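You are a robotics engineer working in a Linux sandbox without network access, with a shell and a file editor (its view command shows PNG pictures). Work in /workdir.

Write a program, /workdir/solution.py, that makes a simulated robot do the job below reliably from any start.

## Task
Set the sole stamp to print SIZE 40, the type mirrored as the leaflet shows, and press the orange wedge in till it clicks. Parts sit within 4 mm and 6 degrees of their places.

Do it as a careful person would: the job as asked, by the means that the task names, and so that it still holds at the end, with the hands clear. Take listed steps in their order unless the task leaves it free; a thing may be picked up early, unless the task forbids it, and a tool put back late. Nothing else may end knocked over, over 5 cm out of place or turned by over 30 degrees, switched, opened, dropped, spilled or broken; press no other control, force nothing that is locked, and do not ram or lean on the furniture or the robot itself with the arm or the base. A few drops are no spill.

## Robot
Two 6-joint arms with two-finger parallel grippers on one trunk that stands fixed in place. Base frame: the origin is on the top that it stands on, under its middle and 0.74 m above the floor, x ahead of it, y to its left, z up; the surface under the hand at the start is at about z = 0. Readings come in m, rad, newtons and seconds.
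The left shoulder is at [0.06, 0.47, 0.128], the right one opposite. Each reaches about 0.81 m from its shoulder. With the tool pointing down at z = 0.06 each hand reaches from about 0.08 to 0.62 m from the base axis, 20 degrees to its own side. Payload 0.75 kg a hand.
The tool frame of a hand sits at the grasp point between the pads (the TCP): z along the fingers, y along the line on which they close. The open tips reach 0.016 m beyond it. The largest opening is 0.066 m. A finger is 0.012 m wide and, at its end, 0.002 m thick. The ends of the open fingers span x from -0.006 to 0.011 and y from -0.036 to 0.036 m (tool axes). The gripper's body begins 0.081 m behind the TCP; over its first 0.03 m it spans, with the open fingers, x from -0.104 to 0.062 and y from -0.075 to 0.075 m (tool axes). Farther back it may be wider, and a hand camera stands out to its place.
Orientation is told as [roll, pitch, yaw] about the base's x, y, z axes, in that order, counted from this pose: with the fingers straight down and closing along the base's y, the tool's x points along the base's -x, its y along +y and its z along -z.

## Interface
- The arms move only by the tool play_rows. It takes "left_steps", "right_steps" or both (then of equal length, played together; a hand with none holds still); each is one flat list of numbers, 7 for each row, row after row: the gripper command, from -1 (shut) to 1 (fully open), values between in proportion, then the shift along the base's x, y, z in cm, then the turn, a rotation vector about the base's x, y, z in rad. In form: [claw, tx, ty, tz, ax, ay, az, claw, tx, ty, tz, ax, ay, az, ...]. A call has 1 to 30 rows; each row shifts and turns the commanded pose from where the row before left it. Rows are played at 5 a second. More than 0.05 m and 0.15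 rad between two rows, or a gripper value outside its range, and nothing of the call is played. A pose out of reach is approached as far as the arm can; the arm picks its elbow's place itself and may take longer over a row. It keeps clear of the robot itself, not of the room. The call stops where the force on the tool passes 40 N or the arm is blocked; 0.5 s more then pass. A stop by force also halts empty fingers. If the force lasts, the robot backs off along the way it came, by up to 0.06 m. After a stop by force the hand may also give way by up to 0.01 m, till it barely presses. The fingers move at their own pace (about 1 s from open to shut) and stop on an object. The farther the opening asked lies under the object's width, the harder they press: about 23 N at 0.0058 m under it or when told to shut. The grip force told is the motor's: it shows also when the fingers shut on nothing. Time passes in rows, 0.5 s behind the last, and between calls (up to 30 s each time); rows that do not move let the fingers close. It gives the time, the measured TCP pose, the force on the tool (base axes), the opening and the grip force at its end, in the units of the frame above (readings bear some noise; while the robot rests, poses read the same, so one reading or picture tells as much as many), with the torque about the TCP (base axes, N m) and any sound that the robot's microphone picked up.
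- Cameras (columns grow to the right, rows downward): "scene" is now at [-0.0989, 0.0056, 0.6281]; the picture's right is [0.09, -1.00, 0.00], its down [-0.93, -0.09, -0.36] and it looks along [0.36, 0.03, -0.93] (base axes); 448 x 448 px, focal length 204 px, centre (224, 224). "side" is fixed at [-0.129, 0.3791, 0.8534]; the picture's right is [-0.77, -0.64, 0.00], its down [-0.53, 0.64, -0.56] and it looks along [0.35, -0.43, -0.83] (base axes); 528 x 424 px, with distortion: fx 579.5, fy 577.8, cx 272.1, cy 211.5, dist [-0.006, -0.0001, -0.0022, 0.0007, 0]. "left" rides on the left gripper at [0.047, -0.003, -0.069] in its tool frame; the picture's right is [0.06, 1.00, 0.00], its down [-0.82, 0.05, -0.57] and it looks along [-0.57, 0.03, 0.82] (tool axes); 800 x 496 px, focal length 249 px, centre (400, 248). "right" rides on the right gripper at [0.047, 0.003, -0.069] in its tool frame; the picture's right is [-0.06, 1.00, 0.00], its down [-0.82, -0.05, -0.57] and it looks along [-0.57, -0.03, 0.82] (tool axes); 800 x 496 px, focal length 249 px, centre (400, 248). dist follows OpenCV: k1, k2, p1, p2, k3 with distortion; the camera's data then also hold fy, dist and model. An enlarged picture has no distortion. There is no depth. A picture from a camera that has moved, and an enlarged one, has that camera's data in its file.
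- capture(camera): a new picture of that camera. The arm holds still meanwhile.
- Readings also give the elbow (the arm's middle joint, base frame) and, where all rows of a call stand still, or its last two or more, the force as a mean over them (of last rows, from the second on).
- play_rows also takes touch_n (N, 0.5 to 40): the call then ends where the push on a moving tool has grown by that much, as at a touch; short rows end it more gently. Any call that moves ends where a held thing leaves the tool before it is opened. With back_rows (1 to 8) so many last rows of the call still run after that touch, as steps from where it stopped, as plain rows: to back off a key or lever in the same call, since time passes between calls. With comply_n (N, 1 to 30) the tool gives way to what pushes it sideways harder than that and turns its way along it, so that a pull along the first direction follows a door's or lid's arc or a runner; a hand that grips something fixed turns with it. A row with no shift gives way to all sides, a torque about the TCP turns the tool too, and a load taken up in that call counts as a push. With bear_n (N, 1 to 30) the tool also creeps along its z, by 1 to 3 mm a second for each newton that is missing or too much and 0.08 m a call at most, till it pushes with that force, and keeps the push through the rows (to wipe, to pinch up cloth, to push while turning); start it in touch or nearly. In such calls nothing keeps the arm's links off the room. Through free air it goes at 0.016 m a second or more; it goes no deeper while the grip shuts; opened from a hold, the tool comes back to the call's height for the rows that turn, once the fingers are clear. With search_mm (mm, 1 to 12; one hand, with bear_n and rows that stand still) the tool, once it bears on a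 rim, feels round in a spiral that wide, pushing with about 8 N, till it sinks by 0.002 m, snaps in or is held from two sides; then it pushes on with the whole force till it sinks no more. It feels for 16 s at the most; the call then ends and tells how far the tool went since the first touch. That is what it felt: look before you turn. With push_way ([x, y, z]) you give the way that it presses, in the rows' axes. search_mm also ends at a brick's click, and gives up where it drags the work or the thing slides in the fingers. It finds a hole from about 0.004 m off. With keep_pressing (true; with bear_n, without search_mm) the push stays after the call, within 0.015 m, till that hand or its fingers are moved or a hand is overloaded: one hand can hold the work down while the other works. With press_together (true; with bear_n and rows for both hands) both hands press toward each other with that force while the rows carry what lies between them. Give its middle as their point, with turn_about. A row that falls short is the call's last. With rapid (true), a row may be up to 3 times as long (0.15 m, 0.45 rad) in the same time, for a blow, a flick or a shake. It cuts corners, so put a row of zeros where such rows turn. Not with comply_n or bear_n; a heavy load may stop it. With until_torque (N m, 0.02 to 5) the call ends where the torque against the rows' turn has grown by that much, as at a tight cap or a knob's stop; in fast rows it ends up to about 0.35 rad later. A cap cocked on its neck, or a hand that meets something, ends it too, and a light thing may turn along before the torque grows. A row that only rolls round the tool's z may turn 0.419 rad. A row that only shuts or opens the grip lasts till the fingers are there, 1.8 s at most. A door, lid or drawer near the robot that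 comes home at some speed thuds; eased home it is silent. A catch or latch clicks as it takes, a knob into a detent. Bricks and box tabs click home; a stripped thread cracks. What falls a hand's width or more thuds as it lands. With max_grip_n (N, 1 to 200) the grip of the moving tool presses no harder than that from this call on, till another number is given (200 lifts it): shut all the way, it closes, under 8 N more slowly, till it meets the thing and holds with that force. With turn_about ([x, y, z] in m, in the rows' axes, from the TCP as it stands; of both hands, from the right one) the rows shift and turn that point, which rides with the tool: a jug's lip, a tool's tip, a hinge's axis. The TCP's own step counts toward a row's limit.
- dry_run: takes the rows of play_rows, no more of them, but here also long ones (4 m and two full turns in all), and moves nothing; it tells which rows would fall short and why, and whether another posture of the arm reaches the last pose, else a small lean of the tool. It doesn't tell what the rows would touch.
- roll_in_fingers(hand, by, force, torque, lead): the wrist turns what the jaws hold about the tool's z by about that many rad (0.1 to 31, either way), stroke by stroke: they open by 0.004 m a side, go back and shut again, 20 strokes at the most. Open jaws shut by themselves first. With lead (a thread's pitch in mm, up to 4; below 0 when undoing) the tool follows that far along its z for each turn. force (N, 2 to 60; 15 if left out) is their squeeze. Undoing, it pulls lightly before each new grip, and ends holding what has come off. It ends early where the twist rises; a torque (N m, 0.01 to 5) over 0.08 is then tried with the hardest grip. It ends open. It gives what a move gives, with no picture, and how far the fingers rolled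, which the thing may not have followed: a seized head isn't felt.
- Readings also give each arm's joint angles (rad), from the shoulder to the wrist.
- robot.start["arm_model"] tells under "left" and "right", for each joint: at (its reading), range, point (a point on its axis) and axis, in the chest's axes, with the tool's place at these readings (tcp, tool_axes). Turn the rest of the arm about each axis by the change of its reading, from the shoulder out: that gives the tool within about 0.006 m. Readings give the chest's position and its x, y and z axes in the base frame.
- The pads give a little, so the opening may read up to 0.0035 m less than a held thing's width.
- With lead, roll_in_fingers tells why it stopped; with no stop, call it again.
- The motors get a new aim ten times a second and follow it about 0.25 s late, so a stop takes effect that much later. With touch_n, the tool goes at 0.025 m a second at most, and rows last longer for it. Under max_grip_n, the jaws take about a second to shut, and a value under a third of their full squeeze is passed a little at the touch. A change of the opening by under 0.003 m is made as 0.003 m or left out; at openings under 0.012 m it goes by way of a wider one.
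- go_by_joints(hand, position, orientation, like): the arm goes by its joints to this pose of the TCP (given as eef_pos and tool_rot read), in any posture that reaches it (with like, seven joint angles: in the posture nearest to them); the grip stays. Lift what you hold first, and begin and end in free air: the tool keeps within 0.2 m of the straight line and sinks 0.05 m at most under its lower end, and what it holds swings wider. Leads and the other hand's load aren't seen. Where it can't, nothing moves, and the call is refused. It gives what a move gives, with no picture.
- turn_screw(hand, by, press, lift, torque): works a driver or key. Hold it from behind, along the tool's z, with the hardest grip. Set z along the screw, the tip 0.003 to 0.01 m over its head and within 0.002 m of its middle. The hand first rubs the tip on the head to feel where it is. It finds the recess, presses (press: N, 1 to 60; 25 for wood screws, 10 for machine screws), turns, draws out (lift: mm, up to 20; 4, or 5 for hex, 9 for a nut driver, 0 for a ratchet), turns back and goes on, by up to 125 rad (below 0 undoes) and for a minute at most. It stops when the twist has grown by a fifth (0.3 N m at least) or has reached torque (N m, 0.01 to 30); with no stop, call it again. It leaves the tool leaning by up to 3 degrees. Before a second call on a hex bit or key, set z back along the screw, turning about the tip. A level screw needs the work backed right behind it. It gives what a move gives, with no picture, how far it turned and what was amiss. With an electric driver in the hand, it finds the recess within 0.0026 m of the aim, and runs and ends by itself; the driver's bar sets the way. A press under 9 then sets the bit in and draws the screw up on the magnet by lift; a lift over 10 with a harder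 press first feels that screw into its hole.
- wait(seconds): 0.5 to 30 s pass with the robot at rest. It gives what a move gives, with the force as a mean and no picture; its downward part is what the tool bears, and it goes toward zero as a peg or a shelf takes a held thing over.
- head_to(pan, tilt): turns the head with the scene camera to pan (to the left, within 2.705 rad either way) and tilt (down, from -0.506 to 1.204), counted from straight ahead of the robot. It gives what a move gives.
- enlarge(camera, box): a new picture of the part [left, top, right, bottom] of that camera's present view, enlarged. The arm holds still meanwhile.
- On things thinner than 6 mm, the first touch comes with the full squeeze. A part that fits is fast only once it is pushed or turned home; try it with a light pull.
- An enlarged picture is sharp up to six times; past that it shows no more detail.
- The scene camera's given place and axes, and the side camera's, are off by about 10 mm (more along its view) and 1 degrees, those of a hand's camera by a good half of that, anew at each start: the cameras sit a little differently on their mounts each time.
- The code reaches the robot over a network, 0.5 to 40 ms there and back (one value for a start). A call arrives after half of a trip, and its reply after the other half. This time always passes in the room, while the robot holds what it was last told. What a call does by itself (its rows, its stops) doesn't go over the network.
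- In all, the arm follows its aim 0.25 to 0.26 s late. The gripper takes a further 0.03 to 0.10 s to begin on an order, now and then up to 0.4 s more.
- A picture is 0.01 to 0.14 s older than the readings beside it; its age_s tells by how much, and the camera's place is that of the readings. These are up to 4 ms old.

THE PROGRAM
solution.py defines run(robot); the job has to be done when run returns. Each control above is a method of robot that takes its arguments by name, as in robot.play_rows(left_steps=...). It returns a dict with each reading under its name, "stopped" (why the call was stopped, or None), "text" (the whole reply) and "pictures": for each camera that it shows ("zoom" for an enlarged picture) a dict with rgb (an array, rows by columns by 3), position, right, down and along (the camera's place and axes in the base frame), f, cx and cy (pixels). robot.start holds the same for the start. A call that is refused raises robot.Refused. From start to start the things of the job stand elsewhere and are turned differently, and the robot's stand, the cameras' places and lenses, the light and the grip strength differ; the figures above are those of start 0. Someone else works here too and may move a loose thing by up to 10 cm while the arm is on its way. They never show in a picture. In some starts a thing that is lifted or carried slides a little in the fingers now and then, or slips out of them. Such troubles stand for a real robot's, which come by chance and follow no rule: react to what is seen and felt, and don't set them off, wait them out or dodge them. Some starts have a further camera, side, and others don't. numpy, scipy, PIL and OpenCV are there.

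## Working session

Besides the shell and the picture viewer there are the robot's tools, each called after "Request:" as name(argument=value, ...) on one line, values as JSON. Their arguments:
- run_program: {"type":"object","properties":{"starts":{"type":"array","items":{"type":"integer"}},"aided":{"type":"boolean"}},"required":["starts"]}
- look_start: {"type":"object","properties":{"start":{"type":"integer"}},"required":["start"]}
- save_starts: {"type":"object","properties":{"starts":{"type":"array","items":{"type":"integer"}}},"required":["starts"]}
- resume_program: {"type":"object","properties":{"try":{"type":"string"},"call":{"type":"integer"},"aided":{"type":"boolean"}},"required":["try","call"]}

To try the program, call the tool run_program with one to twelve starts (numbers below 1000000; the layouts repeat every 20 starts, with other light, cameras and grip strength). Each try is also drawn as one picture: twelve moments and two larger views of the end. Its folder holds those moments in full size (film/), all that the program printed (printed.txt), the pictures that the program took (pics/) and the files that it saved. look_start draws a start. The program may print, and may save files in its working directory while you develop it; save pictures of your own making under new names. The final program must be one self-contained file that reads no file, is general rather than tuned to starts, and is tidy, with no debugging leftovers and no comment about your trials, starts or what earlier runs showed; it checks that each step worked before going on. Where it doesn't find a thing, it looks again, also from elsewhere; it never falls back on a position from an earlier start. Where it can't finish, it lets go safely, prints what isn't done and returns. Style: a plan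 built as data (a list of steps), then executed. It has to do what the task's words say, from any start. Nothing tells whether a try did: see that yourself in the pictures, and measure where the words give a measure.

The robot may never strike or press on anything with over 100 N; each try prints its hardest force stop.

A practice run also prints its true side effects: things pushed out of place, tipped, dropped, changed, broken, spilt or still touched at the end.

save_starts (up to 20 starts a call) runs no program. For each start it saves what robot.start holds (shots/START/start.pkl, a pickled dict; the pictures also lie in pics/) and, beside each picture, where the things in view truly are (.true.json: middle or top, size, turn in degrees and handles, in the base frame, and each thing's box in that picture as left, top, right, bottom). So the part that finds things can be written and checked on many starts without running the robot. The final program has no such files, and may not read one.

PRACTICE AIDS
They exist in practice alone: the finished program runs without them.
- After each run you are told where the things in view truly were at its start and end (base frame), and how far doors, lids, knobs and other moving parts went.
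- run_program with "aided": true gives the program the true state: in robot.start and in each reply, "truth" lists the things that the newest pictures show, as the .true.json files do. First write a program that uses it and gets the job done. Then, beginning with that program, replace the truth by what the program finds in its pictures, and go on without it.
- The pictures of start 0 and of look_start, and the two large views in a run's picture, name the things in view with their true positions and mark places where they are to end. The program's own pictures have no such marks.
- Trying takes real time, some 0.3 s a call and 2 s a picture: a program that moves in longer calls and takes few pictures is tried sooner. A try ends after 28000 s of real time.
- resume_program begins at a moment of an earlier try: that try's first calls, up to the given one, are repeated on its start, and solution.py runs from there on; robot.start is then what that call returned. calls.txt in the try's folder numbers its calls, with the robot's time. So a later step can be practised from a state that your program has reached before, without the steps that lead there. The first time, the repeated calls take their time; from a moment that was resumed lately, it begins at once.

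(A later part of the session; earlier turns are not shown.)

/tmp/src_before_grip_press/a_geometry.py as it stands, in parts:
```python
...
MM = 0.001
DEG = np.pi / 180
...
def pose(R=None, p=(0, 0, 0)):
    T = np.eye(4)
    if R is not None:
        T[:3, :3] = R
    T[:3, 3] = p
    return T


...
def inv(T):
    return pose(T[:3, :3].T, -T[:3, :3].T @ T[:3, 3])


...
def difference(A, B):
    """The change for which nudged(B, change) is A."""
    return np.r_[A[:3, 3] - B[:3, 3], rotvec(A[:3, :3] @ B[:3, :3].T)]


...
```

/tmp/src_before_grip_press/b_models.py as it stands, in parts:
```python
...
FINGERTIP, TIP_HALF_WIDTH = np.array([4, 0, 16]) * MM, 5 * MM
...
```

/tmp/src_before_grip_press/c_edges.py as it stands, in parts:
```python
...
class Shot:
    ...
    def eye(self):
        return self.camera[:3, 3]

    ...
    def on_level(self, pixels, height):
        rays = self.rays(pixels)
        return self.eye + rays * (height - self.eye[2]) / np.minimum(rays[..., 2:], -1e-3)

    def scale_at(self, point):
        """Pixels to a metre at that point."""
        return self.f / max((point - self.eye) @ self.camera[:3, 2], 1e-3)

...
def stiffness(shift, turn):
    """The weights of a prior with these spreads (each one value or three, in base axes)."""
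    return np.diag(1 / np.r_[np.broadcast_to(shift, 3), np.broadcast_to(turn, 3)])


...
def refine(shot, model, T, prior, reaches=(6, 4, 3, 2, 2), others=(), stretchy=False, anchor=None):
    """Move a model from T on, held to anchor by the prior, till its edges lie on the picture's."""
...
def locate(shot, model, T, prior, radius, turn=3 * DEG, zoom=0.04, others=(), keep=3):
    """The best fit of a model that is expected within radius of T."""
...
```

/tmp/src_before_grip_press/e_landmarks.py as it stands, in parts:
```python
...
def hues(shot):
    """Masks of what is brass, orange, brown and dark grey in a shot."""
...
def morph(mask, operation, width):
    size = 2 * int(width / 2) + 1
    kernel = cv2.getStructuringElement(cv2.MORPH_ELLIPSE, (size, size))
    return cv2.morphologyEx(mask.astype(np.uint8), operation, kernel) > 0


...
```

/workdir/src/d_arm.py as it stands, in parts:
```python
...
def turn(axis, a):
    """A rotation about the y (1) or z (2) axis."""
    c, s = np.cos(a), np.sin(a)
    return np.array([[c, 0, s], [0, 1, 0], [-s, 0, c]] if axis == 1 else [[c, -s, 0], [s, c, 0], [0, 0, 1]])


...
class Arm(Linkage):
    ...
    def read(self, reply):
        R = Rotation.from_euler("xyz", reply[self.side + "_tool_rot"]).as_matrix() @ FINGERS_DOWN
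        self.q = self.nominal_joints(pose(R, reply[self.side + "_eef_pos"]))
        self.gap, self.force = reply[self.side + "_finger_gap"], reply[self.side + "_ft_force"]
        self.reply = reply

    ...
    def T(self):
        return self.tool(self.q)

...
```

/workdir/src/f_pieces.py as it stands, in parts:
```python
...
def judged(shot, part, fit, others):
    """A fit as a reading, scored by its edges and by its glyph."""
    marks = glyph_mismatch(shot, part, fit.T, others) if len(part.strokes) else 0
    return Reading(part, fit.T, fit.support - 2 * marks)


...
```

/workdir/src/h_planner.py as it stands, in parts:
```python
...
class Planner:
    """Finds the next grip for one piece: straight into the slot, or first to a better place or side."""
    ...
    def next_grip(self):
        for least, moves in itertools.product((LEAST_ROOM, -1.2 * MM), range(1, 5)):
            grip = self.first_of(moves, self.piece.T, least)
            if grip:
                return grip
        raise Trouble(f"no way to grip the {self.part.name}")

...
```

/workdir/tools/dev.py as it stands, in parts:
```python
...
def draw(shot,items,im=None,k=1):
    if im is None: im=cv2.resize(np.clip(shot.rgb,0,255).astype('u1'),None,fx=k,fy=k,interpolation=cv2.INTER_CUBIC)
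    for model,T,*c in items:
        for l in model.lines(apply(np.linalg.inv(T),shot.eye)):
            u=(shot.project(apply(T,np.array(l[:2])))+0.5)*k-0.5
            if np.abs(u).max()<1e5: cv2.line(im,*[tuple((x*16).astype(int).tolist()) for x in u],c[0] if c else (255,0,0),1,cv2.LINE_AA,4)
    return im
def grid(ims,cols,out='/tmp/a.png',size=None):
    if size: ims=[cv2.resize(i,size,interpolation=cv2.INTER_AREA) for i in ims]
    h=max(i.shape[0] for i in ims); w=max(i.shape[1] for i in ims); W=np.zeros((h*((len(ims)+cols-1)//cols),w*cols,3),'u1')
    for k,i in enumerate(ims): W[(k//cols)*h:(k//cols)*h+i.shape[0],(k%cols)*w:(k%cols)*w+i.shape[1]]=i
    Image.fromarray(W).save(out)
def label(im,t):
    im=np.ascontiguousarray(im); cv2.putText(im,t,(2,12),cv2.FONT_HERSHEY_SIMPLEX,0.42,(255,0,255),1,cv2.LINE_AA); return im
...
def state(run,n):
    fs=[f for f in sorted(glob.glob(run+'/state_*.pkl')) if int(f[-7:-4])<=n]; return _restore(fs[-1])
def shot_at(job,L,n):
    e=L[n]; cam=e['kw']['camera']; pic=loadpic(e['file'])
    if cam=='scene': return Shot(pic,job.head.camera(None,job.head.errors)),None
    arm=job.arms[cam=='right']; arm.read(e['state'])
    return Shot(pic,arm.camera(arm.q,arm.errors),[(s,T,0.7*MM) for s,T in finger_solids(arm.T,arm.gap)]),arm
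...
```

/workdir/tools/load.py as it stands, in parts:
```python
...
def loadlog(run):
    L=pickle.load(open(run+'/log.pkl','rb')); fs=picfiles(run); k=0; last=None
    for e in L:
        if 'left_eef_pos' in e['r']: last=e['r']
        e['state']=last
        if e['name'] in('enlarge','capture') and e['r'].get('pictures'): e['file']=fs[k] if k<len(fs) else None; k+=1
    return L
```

```bash
cd /workdir && cat src/j_job.py src/k_plan.py; cat exp/e6.py exp/dbg.py
```

```text
# ---------------------------------------------------------------- the job

MOST_PUSH = 28.0


@dataclass
class Load:
    """A piece in a hand: the tool's pose in the piece's frame, and where the tool took it."""

    piece: Piece
    grip: Grip
    hold: np.ndarray
    taken_at: np.ndarray


class Job(Observer):
    def __init__(self, robot):
        super().__init__(robot)
        self.load = None
        self.checked = self.presses = 0
        self.failed_grips = {}

    def find(self, name):
        """The piece of this name, after as many close looks as it takes to be sure of it."""
        for _ in range(8):
            if not self.world.piece(name):
                self.search(name)
            piece = self.world.piece(name)
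            if self.settled(piece):
                break
            self.inspect(piece)
        return piece

    def settled(self, piece):
        """Whether more looks at a piece are not worth while."""
        return self.world.sure_of(piece) or piece.looks >= 3

    def is_set(self, name):
        piece = self.world.piece(name)
        return self.world.seated(piece) and self.settled(piece)

    def locked(self):
        """Whether a click was heard since the type was found to be right."""
        return self.checked >= len(TYPE) and any(arm.clicks for arm in self.arms)

    def move_part(self, name):
        """Bring a part one grip nearer to its place."""
        piece = self.find(name)
        if not self.is_set(name):
            failed = self.failed_grips.setdefault(name, [])
            grip = Planner(self.world, self.arms, piece, failed).next_grip()
            failed.append(piece.T @ grip.hold)
            if self.approach(piece, grip) and not self.is_set(name):
                self.pick_up(piece, grip)
                (self.insert if grip.into_slot else self.set_down)(piece, grip)
                failed.clear()

    def approach(self, piece, grip):
        """Hover over a piece and read it again; tells whether the grip still suits it."""
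        arm, part, before = grip.arm, piece.model, piece.T
        load = (part, grip.hold)

        def free():
            return room(arm, self.world.obstacles(without=piece), piece.T @ grip.hold, [grip.opening], load, 0.0)

        planned = free()
        arm.opening = grip.opening
        self.travel(arm, raised(piece.T @ grip.hold))
        self.examine(arm, piece)
        return (piece.model is part and close_to(piece.T, before, 15 * MM, 20 * DEG)
                and free() > min(planned, LEAST_ROOM) - 0.7 * MM)

    def pick_up(self, piece, grip):
        arm, goal = grip.arm, piece.T @ grip.hold
        top = apply(piece.T, piece.model.corners)[:, 2].max()
        arm.settle(raised(goal, height=top + 7 * MM), 1.2 * MM, 3 * MM)
        arm.glide(goal, 4 * MM, free=False)
        if arm.miss(goal)[2] > 6 * MM:
            raise Trouble(f"the fingers met something on their way down to the {piece.model.name}")
        arm.settle(goal, 1.5 * MM, tries=2)
        inside = inv(arm.T) @ piece.T
        closing = inside[:3, :3] @ grip.hold[:3, 1]
        hold = inv(pose(turn_onto(closing, Y) @ inside[:3, :3], inside[:3, 3] * (1, 0, 1)))
        self.load = Load(piece, grip, hold, arm.T)
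        self.checked = min(self.checked, ROW.index(piece.model.name))
        arm.open_to(0.0, grip.width)
        arm.glide(raised(goal, (piece.model, hold)))

    def look_at_load(self, zoom):
        """Refit the carried piece in a new shot; gives the shot and the hold."""
        load, arm = self.load, self.load.grip.arm
        shot = arm.look(apply(arm.T @ inv(load.hold), (0, 0, 0)), zoom)
        load.hold = self.refit_load(shot, arm, load.piece, load.hold)
        load.piece.move_to(arm.T @ inv(load.hold))
        return shot, load.hold

    def release(self, opening, resting):
        """Open the fingers, leaving the piece at that pose, and draw the hand up."""
        arm, piece = self.load.grip.arm, self.load.piece
        arm.open_to(opening)
        self.load = None
        piece.move_to(resting)
        arm.glide(raised(arm.T, height=CRUISE + 8 * MM))

    def set_down(self, piece, grip):
        arm, hold = grip.arm, self.load.hold
        self.travel(arm, raised(grip.target @ hold, (piece.model, hold)), piece, hold)
        _, hold = self.look_at_load(2.5)
        goal = grip.target @ hold
        if room(arm, self.world.obstacles(without=piece), goal, [arm.gap], spare=-0.03) < 0:
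            raise Trouble(f"the {piece.model.name} has slid too far in the fingers")
        arm.settle(shifted(goal, 8 * MM * Z), 3 * MM, 2 * MM)
        arm.glide(shifted(goal, -2 * MM * Z), 3 * MM, free=False)
        piece.looks = 0
        self.release(grip.opening, shifted(grip.target, arm.miss(goal)[:3] * (1, 1, 0)))

    def insert(self, piece, grip):
        world, arm, hold, size = self.world, grip.arm, self.load.hold, piece.model.size
        low, high = free_span(world, piece)
        entry = low + size[0] / 2 + np.clip((high - low - size[0]) / 2, 0, ENTRY_GAP)
        spin = np.pi * round(heading(inv(world.holder.T) @ grip.target) / np.pi)

        def slot_pose(x, foot):
            """The piece's pose with its middle at x and its foot so high over the slot's mouth."""
            return world.holder.T @ level_pose(x, 0, foot + size[2] / 2, spin)

        self.travel(arm, raised(slot_pose(entry, 0) @ hold, (piece.model, hold)), piece, hold)
        down = SEAT_LIFT - HOLDER.slot[2]
        for _ in range(4):
            for sideways in (3 * MM, 1.1 * MM):
                shot, hold = self.look_at_load(1.6)
                self.refit_holder(shot)
                arm.settle(slot_pose(entry, 5 * MM) @ hold, sideways, 2.5 * MM, 4)
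            goal = slot_pose(entry, down) @ hold
            if room(arm, world.obstacles(without=piece), goal, [arm.gap], spare=-0.03) < -1 * MM:
                raise Trouble(f"the {piece.model.name} has slid too far in the fingers")
            arm.glide(goal, 3 * MM, free=False)
            if arm.miss(goal)[2] < 6 * MM:
                break
            arm.glide(raised(goal, (piece.model, hold)))
        else:
            raise Trouble(f"the {piece.model.name} does not enter the slot")
        if piece.model.name != "wedge":
            arm.settle(goal, 3 * MM, tries=2)
            arm.glide(slot_pose(place_of(piece.model.name) - 2 * MM, down) @ hold, 2 * MM, free=False)
        x = apply(inv(world.holder.T) @ arm.T @ inv(hold), (0, 0, 0))[0]
        self.release(size[1] + 10 * MM, slot_pose(max(x, place_of(piece.model.name)), -HOLDER.slot[2]))
        self.examine(arm, piece)

    def check_row(self, names):
        """Read these parts of the row anew, in a view from over the holder."""
        world = self.world
        pieces = [world.piece(name) for name in names]
        bearings = heading(world.holder.T) + np.array([90, -90, 65, -65, 115, -115, 0, 180]) * DEG
        view = self.find_view(world.holder.T[:3, 3], bearings, 72 * DEG, 0.17)
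        if not view:
            raise Trouble("no hand can look over the holder")
        view[0].opening = Arm.WIDEST
        self.travel(*view)
        shot = view[0].look(world.holder.T[:3, 3], 2.2)
        self.refit_holder(shot)
        for piece in [piece for piece in pieces if piece and self.belies(shot, piece)]:
            self.inspect(piece)
        if not all(map(self.is_set, names)):
            raise Trouble("the row is not as it should be")
        if not self.locked():
            for arm in self.arms:
                arm.clicks = 0
        self.checked = len(names)

    def press_wedge(self):
        """Push on the wedge, harder and harder, till it clicks; the fingertips stand apart to keep it upright."""
        wedge = self.world.piece("wedge")
        holds = pressing_holds(self.world, self.arms, wedge)
        arm, hold = holds[self.presses % len(holds)]
        self.presses += 1
        arm.opening = 36 * MM
        self.travel(arm, raised(wedge.T @ hold, height=CRUISE + 8 * MM))
        self.examine(arm, wedge)
        if self.is_set("wedge"):
            arm.open_to(PRESS_GAP)
            top = levelled(wedge.T) @ hold
            arm.settle(shifted(top, 6 * MM * Z), 1 * MM, 2 * MM)
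            arm.glide(shifted(top, 0.5 * MM * Z), 2 * MM, free=False)
            touch = arm.T
            for _ in range(9):
                if self.locked() or arm.force[2] > MOST_PUSH or norm(arm.miss(touch)[:2]) > 2.5 * MM:
                    break
                arm.push(4.0)
            arm.glide(raised(arm.T, height=CRUISE + 8 * MM), 3 * MM)

    def clear_hands(self):
        for arm in self.arms:
            self.park(arm)

    def hands_clear(self):
        return self.load is None and all(map(self.parked, self.arms))

    def recover(self):
        """After a trouble: get the hands free, and look at everything again."""
        if not self.locked():
            self.checked = 0
        self.let_go()
        if self.calibrated():
            self.survey()

    def let_go(self):
        """Put back what is still in the fingers where it was taken, and draw the hand up."""
        load, self.load = self.load, None
        for arm in self.arms:
            arm.held_width = None
            if not arm.aim_known:
                arm.back_off(CRUISE)
        if load:
            arm = load.grip.arm
            self.world.pieces.remove(load.piece)
            arm.open_to(0.0)
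            if arm.gap > 5 * MM and norm(arm.miss(load.taken_at)[:3]) > 6 * MM:
                self.travel(arm, raised(load.taken_at, (load.piece.model, load.hold)), load.piece, load.hold)
                arm.glide(shifted(load.taken_at, 2 * MM * Z), 4 * MM, free=False)
            if arm.gap > 5 * MM or norm(arm.miss(load.taken_at)[:3]) < 6 * MM:
                arm.open_to(max(load.grip.opening, arm.gap + 6 * MM))
        for arm in self.arms:
            if apply(arm.T, FINGERTIP)[2] < CRUISE - 5 * MM:
                arm.glide(raised(arm.T))


# ---------------------------------------------------------------- the plan

@dataclass(eq=False)
class Step:
    """act(job) makes one attempt, and done(job) tells whether the aim holds; a troubled attempt counts twice."""

    aim: str
    act: object
    done: object
    attempts: int = 8


def setting(name):
    return Step(f"set the {name} into the holder", lambda job: job.move_part(name),
                lambda job: job.locked() or job.is_set(name), 16)


PLAN = [
    Step("calibrate the cameras and arms", Job.calibrate, Job.calibrated),
    *map(setting, TYPE),
    Step("check the type", lambda job: job.check_row(TYPE), lambda job: job.checked >= len(TYPE), 12),
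    setting("wedge"),
    Step("press the wedge in till it clicks", Job.press_wedge, Job.locked),
    Step("check the locked row", lambda job: job.check_row(ROW), lambda job: job.checked == len(ROW), 4),
    Step("take the hands clear", Job.clear_hands, Job.hands_clear),
]


def attempt(job, action):
    """Carry out an action; tells whether it went without trouble."""
    try:
        action(job)
    except (Trouble, job.robot.Refused) as trouble:
        print("Trouble:", trouble)
        return False
    return True


def run(robot):
    """Work on the first step whose aim does not hold, till all do or that step's attempts are used up."""
    job = Job(robot)
    left = {step: step.attempts for step in PLAN}
    while (step := next((step for step in PLAN if not step.done(job)), None)) and left[step] > 0:
        left[step] -= 1
        if not attempt(job, step.act):
            left[step] -= 1
            any(attempt(job, Job.recover) for _ in range(3))
    if step:
        attempt(job, Job.let_go)
        attempt(job, Job.clear_hands)
        print("Not done:", "; ".join(step.aim for step in PLAN if not step.done(job)))
    else:
        print("Done: the type is set and the wedge has clicked in.")
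_run=run; _att=attempt; _NT=[0]
def attempt(job,action):
    _dump(job); ok=_att(job,action); _NT[0]+=not ok
    if _NT[0]>=5: raise RuntimeError('too many troubles')
    return ok
def run(robot):
    robot=_REC[0]=Recorder(robot); t0=_time.process_time()
    try: _run(robot)
    except Exception: print(_tb.format_exc()[-700:])
    finally: _finish(robot); print('cpu',round(_time.process_time()-t0))


import time as _time, traceback as _tb
np.set_printoptions(precision=1,suppress=True,linewidth=220)
_REC=[None]; _LINES=[]
def _say(*a):
    _LINES.append(f'[{len(_REC[0].log)-1+_OFF[0]}] '+' '.join(str(x) for x in a))
def _rel(T): return f'{T[:3,3]/MM} up{upward(T).astype(int)} lean{lean(T)/DEG:.1f} hd{heading(T)/DEG:.1f}'
def _rd(r): return f'{r.part.name}:{"xyz"[np.abs(upward(r.T)).argmax()]}{int(upward(r.T).sum()):+d}={r.score:.2f}'
def _pc(p): return f'{p.model.name} {_rel(p.T)} '+' '.join(_rd(r) for r in sorted(p.readings,key=lambda r:-r.score)[:3])
_NAME={'Z':'letter z','S':'letter s','E':'letter e','I':'letter i','4':'figure four','0':'figure nought','spacer':'type spacer','wedge':'lock wedge','7':'figure seven','R':'letter r','3':'figure three','L':'letter l'}
def _err(part,T):
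    for t in _REC[0].log[-1]['r'].get('truth') or []:
        if t['name'].startswith(_NAME[part.name]): return f"ERR{(T[:3,3]-t['centre'])/MM} tilt {angle(T[:3,2],Z)/DEG:.0f}/{t['tilt']}"
    return ''
def _hook(cls,name,after=None,before=None):
    f=getattr(cls,name)
    def g(self,*a,**k):
        if before: before(self,*a,**k)
        r=f(self,*a,**k)
        if after: after(self,r,*a,**k)
        return r
    setattr(cls,name,g)
_hook(Calibration,'add',lambda s,r,v,t,sh,fit:_say('sight',getattr(v,'side','head'),type(t.model).__name__ if t else 'fingers',f'{fit.support:.2f} {fit.seen:.2f}',(difference(fit.T,t.T if t else v.T))*1000))
_hook(Calibration,'solve',lambda s,r:_LINES.__setitem__(-1,_LINES[-1]+f' chi {r.max():.1f}/{len(r)}'))
_hook(Observer,'calibrate',lambda s,r:[_say('errors',v.errors*1000) for v in s.arms+[s.head]]+[_say('holder',_rel(s.world.holder.T))])
_hook(Observer,'survey',lambda s,r:[_say('  survey',_pc(p),s.world.sure_of(p),_err(p.model,p.T)) for p in s.world.pieces if p not in _B['old']]+[_say('  gone',p.model.name) for p in _B['old'] if p not in s.world.pieces],lambda s:_B.update(old=list(s.world.pieces)))
_hook(Observer,'search',None,lambda s,n:_say('SEARCH',n))
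_hook(Observer,'inspect',None,lambda s,p:_say('inspect',p.model.name))
_B={}
_hook(Observer,'reread',lambda s,r,a,p:_say('examined',_pc(p),'moved',difference(p.T,_B['T'])*1000,_err(p.model,p.T),('inholder '+_rel(shifted(s.world.in_holder(p),-X*place_of(p.model.name)))) if p in s.world.in_slot() and p.model.name in ROW else ''),lambda s,a,p:_B.update(T=p.T))
_hook(Observer,'belies',lambda s,r,a,p:_say('  BELIED' if r else '  kept',p.model.name,'moved',difference(p.T,_B['T'])*1000,_err(p.model,p.T),('inholder '+_rel(shifted(s.world.in_holder(p),-X*place_of(p.model.name)))) if p in s.world.in_slot() and p.model.name in ROW else ''),lambda s,a,p:_B.update(T=p.T))
_hook(World,'move_holder',None,lambda s,T:_say('  holder moved',difference(T,s.holder.T)*1000))
_hook(Planner,'next_grip',lambda s,g:_say('PLAN',s.part.name,g.arm.side,'slot' if g.into_slot else 'down '+_rel(g.target),f'pitch {angle((s.piece.T@g.hold)[:3,2],-Z)/DEG:.0f} tip',apply(g.hold,FINGERTIP)/MM,f'open {g.opening/MM:.0f} cost {g.cost/MM:.1f}'))
_hook(Observer,'refit_load',lambda s,r,sh,a,p,h:_say('  load',difference(inv(r),inv(h))*1000,f'gap {a.gap/MM:.1f}',_err(p.model,a.T@inv(r)),'score %.2f'%judged(sh,p.model,refine(sh,p.model,a.T@inv(r),stiffness(1e-4,1e-3),(2,)),()).score))
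def _gl(s,r,goal,step=0,free=True):
    if not free: _say('  contact glide miss',s.miss(goal)*1000,'F',np.array(s.reply[s.side+'_ft_force']))
_hook(Arm,'glide',_gl)
_hook(Arm,'settle',lambda s,r,goal,*a,**k:_say('  settled',s.miss(goal)*1000))
_hook(Arm,'open_to',lambda s,r,o,h=None:_say(f'  gap {s.gap/MM:.1f} asked {o/MM:.0f} force',s.reply[s.side+'_grip_force']))
def _pl(s,r,*a,**k):
    if 'heard' in s.reply['text']: _say('  HEARD',[l for l in s.reply['text'].split('\n') if 'heard' in l])
    extra=[l for l in s.reply['text'].split('\n') if not l.startswith(('left_','right_','clock','chest','head'))]
    extra=[l for l in extra if l.strip() and not l.startswith('Played')]
    if extra and (s.reply.get('sound') or s.reply.get('sounds') or any('short' in l or 'sound' in l.lower() for l in extra)): _say('  TEXT',extra)
_hook(Arm,'play',_pl)
_TI=Trouble.__init__
def _ti(self,*a): _say('TROUBLE',*a); _TI(self,*a)
Trouble.__init__=_ti
_hook(Arm,'push',lambda s,r,f:_say('  push',s.side,apply(s.T,FINGERTIP)/MM,s.force,'clicks',s.clicks,[t['tilt'] for t in s.reply.get('truth') or [] if t['name']=='lock wedge']))
_hook(Arm,'back_off',lambda s,r,h:_say('  back_off',apply(s.T,FINGERTIP)/MM))
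_hook(Job,'check_row',None,lambda s,c:_say('CHECK',c))
_hook(Job,'let_go',None,lambda s:_say('LETGO',s.load and (s.load.piece.model.name,s.load.grip.arm.gap)))
def _finish(robot):
    open('trace.txt','w').write('\n'.join(_LINES)+'\n'); robot.save()


import pickle as _pk, os as _os
def _shared():
    d={('part',k):v for k,v in PARTS.items()}; d.update({('m','H'):HOLDER,('m','B'):BOARD,('m','L'):LEAFLET,('robot',):_REC[0]})
    d.update({('cls',k):v for k,v in globals().items() if isinstance(v,type) and v.__module__==Job.__module__}); return d
def _dump(job):
    ids={id(v):k for k,v in _shared().items()}
    class P(_pk.Pickler):
        def persistent_id(s,o): return ids.get(id(o))
        def reducer_override(s,o):
            if id(type(o)) in ids: return _new,(type(o),),o.__dict__
            return NotImplemented
    ids[id(_new)]=('new',)
    ls=[(v,v.lens,getattr(v,'reply',None)) for v in job.arms+([job.head] if job.head else [])]
    for v,l,r in ls:
        v.lens=dict(l,rgb=np.zeros(np.shape(l['rgb'])[:2]+(0,)))
        if r: v.reply={k:x for k,x in r.items() if k not in('pictures','truth')}
    try:
        with open(f'state_{len(_REC[0].log)-1+_OFF[0]:03d}.pkl','wb') as f: P(f).dump(job)
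    finally:
        for v,l,r in ls: v.lens=l
def _new(c): return c.__new__(c)
_OFF=[0]
def _restore(path):
    d=_shared(); d[('new',)]=_new
    class U(_pk.Unpickler):
        def persistent_load(s,k): return d[k]
    _OFF[0]=int(path[-7:-4])
    return U(open(path,'rb')).load()
```

```bash
cd /workdir && ls runs/024_start51 runs/024_start51/pics; cat runs/024_start51/trace.txt; echo; grep -n "" runs/024_start33/trace.txt | tail -75 | cut -c1-260
```

```text
runs/024_start51:
calls.txt
film
film.png
log.pkl
pics
printed.txt
solution.py
state_000.pkl
state_005.pkl
state_006.pkl
state_007.pkl
state_008.pkl
trace.txt

runs/024_start51/pics:
000_left.json
000_left.png
000_right.json
000_right.png
000_scene.json
000_scene.png
000_side.json
000_side.png
005_scene.json
005_scene.png
006_zoom.json
006_zoom.png
007_zoom.json
007_zoom.png
009_zoom.json
009_zoom.png
010_zoom.json
010_zoom.png
[5] TROUBLE the holder is not in view
[5] LETGO None
[6] TROUBLE the holder is not in view
[6] LETGO None
[7] TROUBLE the holder is not in view
[7] LETGO None
[8] TROUBLE the holder is not in view
[8] LETGO None
[8] LETGO None

159:[201]   settled [ 0.4 -0.1  0.6 -0.2 -3.  -0.4]
160:[202]   contact glide miss [ 2.1  1.5 -0.7  3.1 -4.5 -1.6] F [ 4.9 -3.7 -0.3]
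161:[203]   gap 32.0 asked 32 force 0.0
162:[205]   holder moved [-0.1  0.1 -0.2 -2.   1.7 -0.7]
163:[205]   kept E moved [-0.   0.3 -0.   0.5 -1.1  0.7] ERR[ 4.8  1.1 -0.3] tilt 0/0 inholder [0.7 0.3 1. ] up[0 0 1] lean0.1 hd0.0
164:[205]   kept 0 moved [-1.1 -0.5 -0.3  2.  -4.7 -1.3] ERR[ 4.1  0.7 -0.3] tilt 0/0 inholder [-0.5 -0.4  0.9] up[0 0 1] lean0.1 hd0.0
165:[205]   kept 4 moved [-0.9 -0.3 -0.2  2.  -4.7 -1.4] ERR[ 4.7  0.4 -0.3] tilt 0/0 inholder [-0.1 -0.4  1. ] up[0 0 1] lean0.1 hd0.1
166:[205]   kept spacer moved [0. 0. 0. 0. 0. 0.] ERR[ 5.4  0.9 -0.7] tilt 0/0 inholder [ 1.1  0.3 -0.4] up[0 0 1] lean0.2 hd-179.9
167:[205] PLAN Z right slot pitch 10 tip [2. 0. 3.] open 36 cost 1.6
168:[208] examined Z [ 327.7 -256.7   21. ] up[0 0 1] lean0.0 hd92.9 Z:z+1=0.76 Z:z-1=-0.03 S:z+1=-0.07 moved [-0.2  1.   0.  -0.  -0.  -2.8] ERR[ 2.7 -0.7  0. ] tilt 0/0 
169:[210]   settled [ 0.5  0.3  0.3  1.3 -3.  -2.2]
170:[211]   contact glide miss [ 0.4  0.4  0.3  3.1 -6.  -8.1] F [1.1 0.9 3.1]
171:[211]   settled [ 0.4  0.4  0.3  3.1 -6.  -8.1]
172:[212]   gap 21.1 asked 0 force 25.9
173:[215]   load [ -0.7   0.1   1.2 -13.7 -38.8   7.5] gap 21.1 ERR[ 5.4 -0.7 -0.5] tilt 2/1 score 0.64
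174:[215]   holder moved [ 0.2 -1.2  1.   2.7 -1.9 -3.8]
175:[217]   settled [ 0.1  0.   1.5  0.8 -2.8 -0.9]
176:[218]   load [ 1.  -0.1 -0.6 15.6 47.6 -2. ] gap 21.1 ERR[ 4.8 -0.5 -0.3] tilt 3/2 score 0.62
177:[218]   holder moved [-0.3 -0.  -0.   2.3 -2.7  0.9]
178:[220]   settled [ 0.5 -0.8 -1.6 -0.9  0.4 -4.7]
179:[221]   contact glide miss [-0.4  0.5  3.3  3.1  1.1  0.9] F [0.  0.1 2.7]
180:[222]   settled [-0.5  0.6  0.7  0.9  1.2  2.4]
181:[223]   contact glide miss [ 2.5  0.9 -0.6  6.4 -3.9 -4.2] F [ 9.3 19.  -3.4]
182:[224]   gap 32.3 asked 32 force 0.1
183:[226]   holder moved [-0.1  0.2  0.1  1.1  1.3 -2. ]
184:[226]   kept Z moved [ 0.1  0.5 -0.  -5.6  2.3  0.3] ERR[ 4.8 -0.   0.7] tilt 0/0 inholder [1.  0.4 1. ] up[0 0 1] lean0.3 hd0.0
185:[226]   kept 4 moved [ 0.2 -0.1  0.2 -6.1  3.4 -1.1] ERR[ 4.6 -0.6  0.7] tilt 0/0 inholder [ 0.1 -0.5  1.2] up[0 0 1] lean0.3 hd0.0
186:[226]   kept spacer moved [0. 0. 0. 0. 0. 0.] ERR[ 5.2 -0.1  0.2] tilt 0/0 inholder [ 1.1  0.3 -0.4] up[0 0 1] lean0.2 hd-179.9
187:[226]   kept E moved [-0.  -0.1  0.1 -6.2  3.4 -0.1] ERR[ 4.6 -0.1  0.7] tilt 0/0 inholder [0.6 0.2 1. ] up[0 0 1] lean0.3 hd0.0
188:[226] PLAN I right down [380. -60.  13.] up[0 0 1] lean0.0 hd173.2 pitch 0 tip [0. 0. 3.] open 36 cost 0.0
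189:[229] examined I [ 384.9 -217.7   13. ] up[0 0 1] lean0.0 hd172.8 I:z+1=0.72 7:z+1=0.07 7:z+1=-0.03 moved [-0.5  0.9 -0.   0.   0.  -6.7] ERR[ 2.9 -0.7  0. ] tilt 0/0 
190:[231]   settled [-0.7 -0.7 -0.2 -1.8  6.2  4.8]
191:[232]   contact glide miss [ 0.1  0.2 -0.4  1.4  1.5  4.5] F [0.9 0.9 3.2]
192:[232]   settled [ 0.1  0.2 -0.4  1.4  1.5  4.5]
193:[233]   gap 21.1 asked 0 force 25.6
194:[236]   load [-1.1 -0.1  1.5  6.9  9.   2.6] gap 21.1 ERR[ 3.1 -1.8 -1.4] tilt 1/0 score 0.72
195:[237]   settled [ 1.5  0.3 -0.6 -2.7  2.6  2.3]
196:[238]   contact glide miss [ 1.2  0.3  1.5  3.9 -0.3  1. ] F [0.6 1.  3.8]
197:[239]   gap 36.0 asked 36 force 0.0
198:[240] PLAN I left slot pitch 30 tip [0. 0. 3.] open 36 cost 3.0
199:[245] examined I [382.1 -58.2  13. ] up[0 0 1] lean0.0 hd173.4 I:z+1=0.80 7:z+1=0.23 7:z+1=0.07 moved [ 0.9  1.5  0.  -0.   0.   3.2] ERR[4.1 0.8 0. ] tilt 0/0 
200:[246]   settled [-0.8  0.8 -1.9 -3.1  6.  -1.5]
201:[247]   contact glide miss [-0.6  1.6 -1.5  3.7  5.5 -3.1] F [-1.   4.2  1.9]
202:[248]   settled [ 0.5  0.4  0.6  3.3 -0.6  2.6]
203:[249]   gap 21.1 asked 0 force 26.5
204:[253]   load [-0.5 -0.   1.1  1.8 13.   0.1] gap 21.1 ERR[ 3.8 -0.2 -0. ] tilt 2/2 score 0.56
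205:[253]   holder moved [ 0.6  0.1 -0.4 -2.1  2.1  9.8]
206:[255]   settled [-0.2 -0.6  0.  -0.5 -2.  -0.6]
207:[256]   load [ -0.3   0.2  -3.4  -1.6 271.8   3.4] gap 21.1 ERR[ 5.8 -0.3  2.4] tilt 16/1 score 0.64
208:[256]   holder moved [-0.   0.3  0.1 -7.   3.5 -2.5]
209:[258]   settled [-0.5 -0.8  0.9  0.4 -6.7 -3.3]
210:[258] TROUBLE the I has slid too far in the fingers
211:[258] LETGO ('I', 0.0211)
212:[259]   gap 21.1 asked 0 force 25.5
213:[262]   contact glide miss [-1.  -0.3  0.8 -1.4  6.1 -2. ] F [ 0.8 -0.8  3.1]
214:[263]   gap 36.0 asked 36 force 0.1
215:[268]   survey I [380.7 -59.6  13. ] up[0 0 1] lean0.0 hd173.2 I:z+1=0.85 7:z+1=0.56 7:z+1=0.56 True ERR[ 4.7 -0.6  0. ] tilt 0/0
216:[268] PLAN I left slot pitch 30 tip [0. 0. 3.] open 36 cost 6.0
217:[271] examined I [380.6 -58.2  13. ] up[0 0 1] lean0.0 hd173.6 I:z+1=0.79 7:z+1=0.21 7:z+1=0.06 moved [-0.1  1.4  0.   0.   0.   6.5] ERR[4.6 0.8 0. ] tilt 0/0 
218:[274]   settled [ 0.4  1.  -2.7  6.   2.3 -2.6]
219:[275]   contact glide miss [-0.3 -0.   1.3  0.5  4.  -2.8] F [ 1.5 -1.7  3.6]
220:[275]   settled [-0.3 -0.   1.3  0.5  4.  -2.8]
221:[276]   gap 21.1 asked 0 force 26.3
222:[280]   load [-0.1  0.1 -0.4  3.1  7.4  4.8] gap 21.1 ERR[4.5 0.1 0. ] tilt 1/2 score 0.61
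223:[280]   holder moved [-0.2 -0.1 -0.1  0.9 -2.   0.5]
224:[282]   settled [-0.6  0.4  0.2 -1.2  3.1 -0.4]
225:[283]   load [  3.3   0.5  -1.8  -4.1 783.4   5.7] gap 21.1 ERR[7.4 0.7 0.4] tilt 45/0 score 0.43
226:[283]   holder moved [ 0.   0.2 -0.1 -6.1 -2.2  0. ]
227:[287]   settled [ 2.7  0.7  1.4 -2.2  3.7  9.4]
228:[287] TROUBLE the I has slid too far in the fingers
229:[287] LETGO ('I', 0.0211)
230:[288]   gap 21.1 asked 0 force 25.7
231:[288] TROUBLE no free way for the left arm
232:[288] LETGO None
233:[289] TROUBLE no free way for the left arm
```

```bash
cd /workdir && cat tools/load.py; cat > /tmp/t.py <<'E'
exec(open('/workdir/tools/dev.py').read())
R='runs/024_start33'; L=loadlog(R)
ims=[]
for n in (253,256,280,283):
    job=state(R,n); sh,arm=shot_at(job,L,n)
    ims.append(label(draw(sh,[]),str(n)))
grid(ims,2)
E
python3 /tmp/t.py
```

```text
import glob, json, pickle, os
import numpy as np
from PIL import Image
def loadpic(f):
    d=json.load(open(f[:-4]+'.json'))
    d={k:(np.array(v) if isinstance(v,list) else v) for k,v in d.items()}
    d['rgb']=np.array(Image.open(f).convert('RGB')); d['file']=f
    return d
def picfiles(run):
    return [f for f in sorted(glob.glob(run+'/pics/*.png'),key=lambda f:int(os.path.basename(f).split('_')[0])) if not os.path.basename(f).startswith('000_')]
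def loadlog(run):
    L=pickle.load(open(run+'/log.pkl','rb')); fs=picfiles(run); k=0; last=None
    for e in L:
        if 'left_eef_pos' in e['r']: last=e['r']
        e['state']=last
        if e['name'] in('enlarge','capture') and e['r'].get('pictures'): e['file']=fs[k] if k<len(fs) else None; k+=1
    return L
```

View /tmp/a.png

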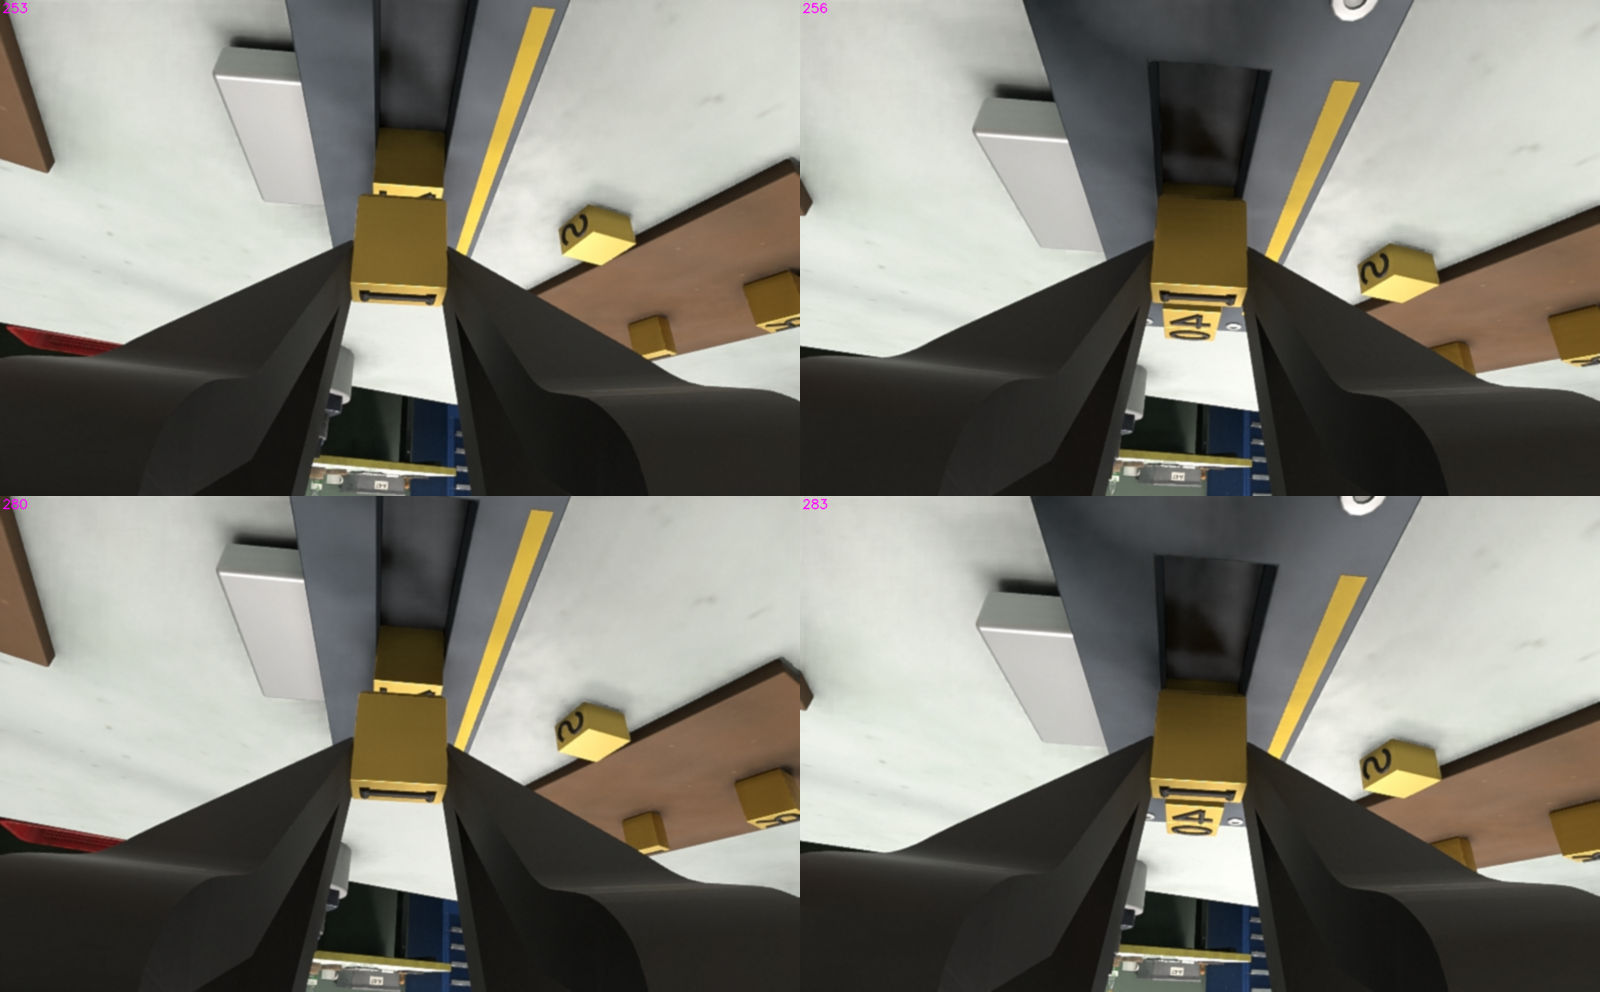

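View /workdir/runs/024_start51/pics/006_zoom.png

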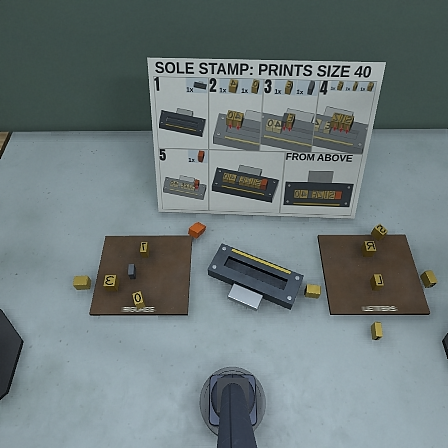

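```bash
cd /workdir && cat > /tmp/t.py <<'E'
exec(open('/workdir/tools/dev.py').read())
R='runs/024_start33'; L=loadlog(R)
ims=[]
for n in (253,256,280,283):
    job=state(R,n); sh,arm=shot_at(job,L,n)
    piece=job.world.piece('I')
    grip=Planner(job.world,job.arms,piece,job.failed_grips.get('I',[])).next_grip()
    hold=grip.hold
    axes = np.kron(np.eye(2), arm.T[:3, :3].T)
    prior = stiffness((4 * MM, 0.6 * MM, 3 * MM), (1 * DEG, 8 * DEG, 1 * DEG)) @ axes
    held, pivot = arm.T @ inv(hold), arm.T @ pose(p=FINGERTIP)
    fit=refine(sh,piece.model,held,prior,(10,8,5,3,2)); print(n,'refine',fit.support,judged(sh,piece.model,fit,()).score,difference(fit.T,held)*1000)
    items=[(piece.model,fit.T,(0,255,0))]
    for sw in (0,15,-15,30,-30,50,-50):
        start = pivot @ pose(turn(1, sw*DEG)) @ inv(pivot) @ held
        fit=locate(sh, piece.model, start, prior, 6 * MM, 0, 0); r=judged(sh,piece.model,fit,())
        print('  ',sw,f'{fit.support:.2f} {r.score:.2f}',difference(fit.T,held)*1000)
        if sw==0: items.append((piece.model,fit.T,(255,0,0)))
    ims.append(label(draw(sh,items,k=3)[450:1050,900:1500],str(n)))
grid(ims,2)
R='runs/024_start51'; L=loadlog(R)
job=state(R,5); sh,_=shot_at(job,L,5) if L[5]['name']=='enlarge' else (None,None)
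m=hues(sh); mask=m['grey']|m['brass']
scale = sh.scale_at(sh.on_level(sh.centre, 0))
mm=morph(morph(mask, cv2.MORPH_CLOSE, 0.012 * scale), cv2.MORPH_OPEN, 0.02 * scale)
grid([np.dstack([k.astype('u1')*255]*3) for k in (m['grey'],m['brass'],mm)],3,'/tmp/b.png')
E
python3 /tmp/t.py
```

```text
253 refine 0.7068244079837422 0.5438128357993286 [ -0.61  -0.28  -1.39   7.42 -14.36  -0.26]
   0 0.75 0.59 [-0.35 -0.16 -1.15  7.06 -7.54 -2.76]
   15 0.64 0.64 [  -1.29   -0.64   -0.97  116.58 -238.47   -4.19]
   -15 0.50 -0.24 [ -0.    -0.03  -0.45 -84.7  186.78  -2.48]
   30 0.64 0.17 [  -0.99   -0.47   -1.07   82.37 -170.02   -5.53]
   -30 0.49 0.26 [ -0.16  -0.1    0.44 -45.62  99.04  -1.16]
   50 0.48 0.46 [   6.07    2.06    0.39  392.56 -808.7   -17.77]
   -50 0.44 -0.42 [  -0.86   -0.5     6.12 -444.35  901.57    9.95]
256 refine 0.5506451789818346 0.3863719062599622 [ -0.49  -0.26  -1.29   7.35 -14.73   0.18]
   0 0.54 0.34 [ -0.87  -0.49  -1.66   9.19 -25.96   1.72]
   15 0.65 0.62 [   0.66    0.68    1.84  127.84 -254.42    2.37]
   -15 0.44 0.09 [  0.44   0.12   0.93 -43.41 127.75   1.27]
   30 0.55 0.45 [   2.62    0.94   -0.54  161.02 -333.58   -0.45]
   -30 0.44 -0.05 [  -4.05   -1.03    3.87 -219.96  427.48   -2.19]
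   50 0.51 0.44 [   2.79    0.93   -1.34  376.12 -762.3     0.8 ]
   -50 0.25 -0.51 [  -4.7    -1.66    4.53 -369.86  723.29    0.68]
280 refine 0.7285023443019416 0.566475947031285 [ -0.82  -0.42  -1.47   5.21 -15.94   1.06]
   0 0.75 0.60 [ -0.57  -0.3   -1.25   4.97 -10.57  -1.44]
   15 0.65 0.64 [  -1.34   -0.68   -0.95  118.01 -239.06   -3.51]
   -15 0.51 -0.23 [  0.1    0.01  -0.39 -84.59 180.35  -4.09]
   30 0.52 0.48 [  -1.26   -0.67   -0.81  227.97 -455.45  -10.15]
   -30 0.49 0.27 [ -0.17  -0.11   0.44 -47.27  92.91  -1.45]
   50 0.47 -0.12 [   4.31    1.53   -1.4   411.61 -835.78  -18.1 ]
   -50 0.43 -0.42 [  -1.01   -0.59    6.   -452.56  892.2     8.12]
283 refine 0.5297025760386134 0.38017466264739475 [ 0.01 -0.1  -0.81  1.79 -0.65 -1.99]
   0 0.61 -0.04 [  0.25   0.1    0.83  32.09 -63.19   0.23]
   15 0.65 0.12 [  -0.01   -0.05    0.86   63.07 -131.12   -0.1 ]
   -15 0.45 -0.00 [   1.78    0.86    4.75 -157.5   300.04   -2.85]
   30 0.53 0.49 [   0.05   -0.06   -5.44  174.73 -354.11   -1.34]
   -30 0.43 0.00 [  -6.18   -2.5     2.93 -233.22  442.27   -1.52]
   50 0.53 0.42 [   2.78    2.4    -1.02  349.44 -700.69    3.3 ]
   -50 0.25 -0.63 [  -1.05   -0.2     5.54 -440.15  864.25   -2.17]
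```

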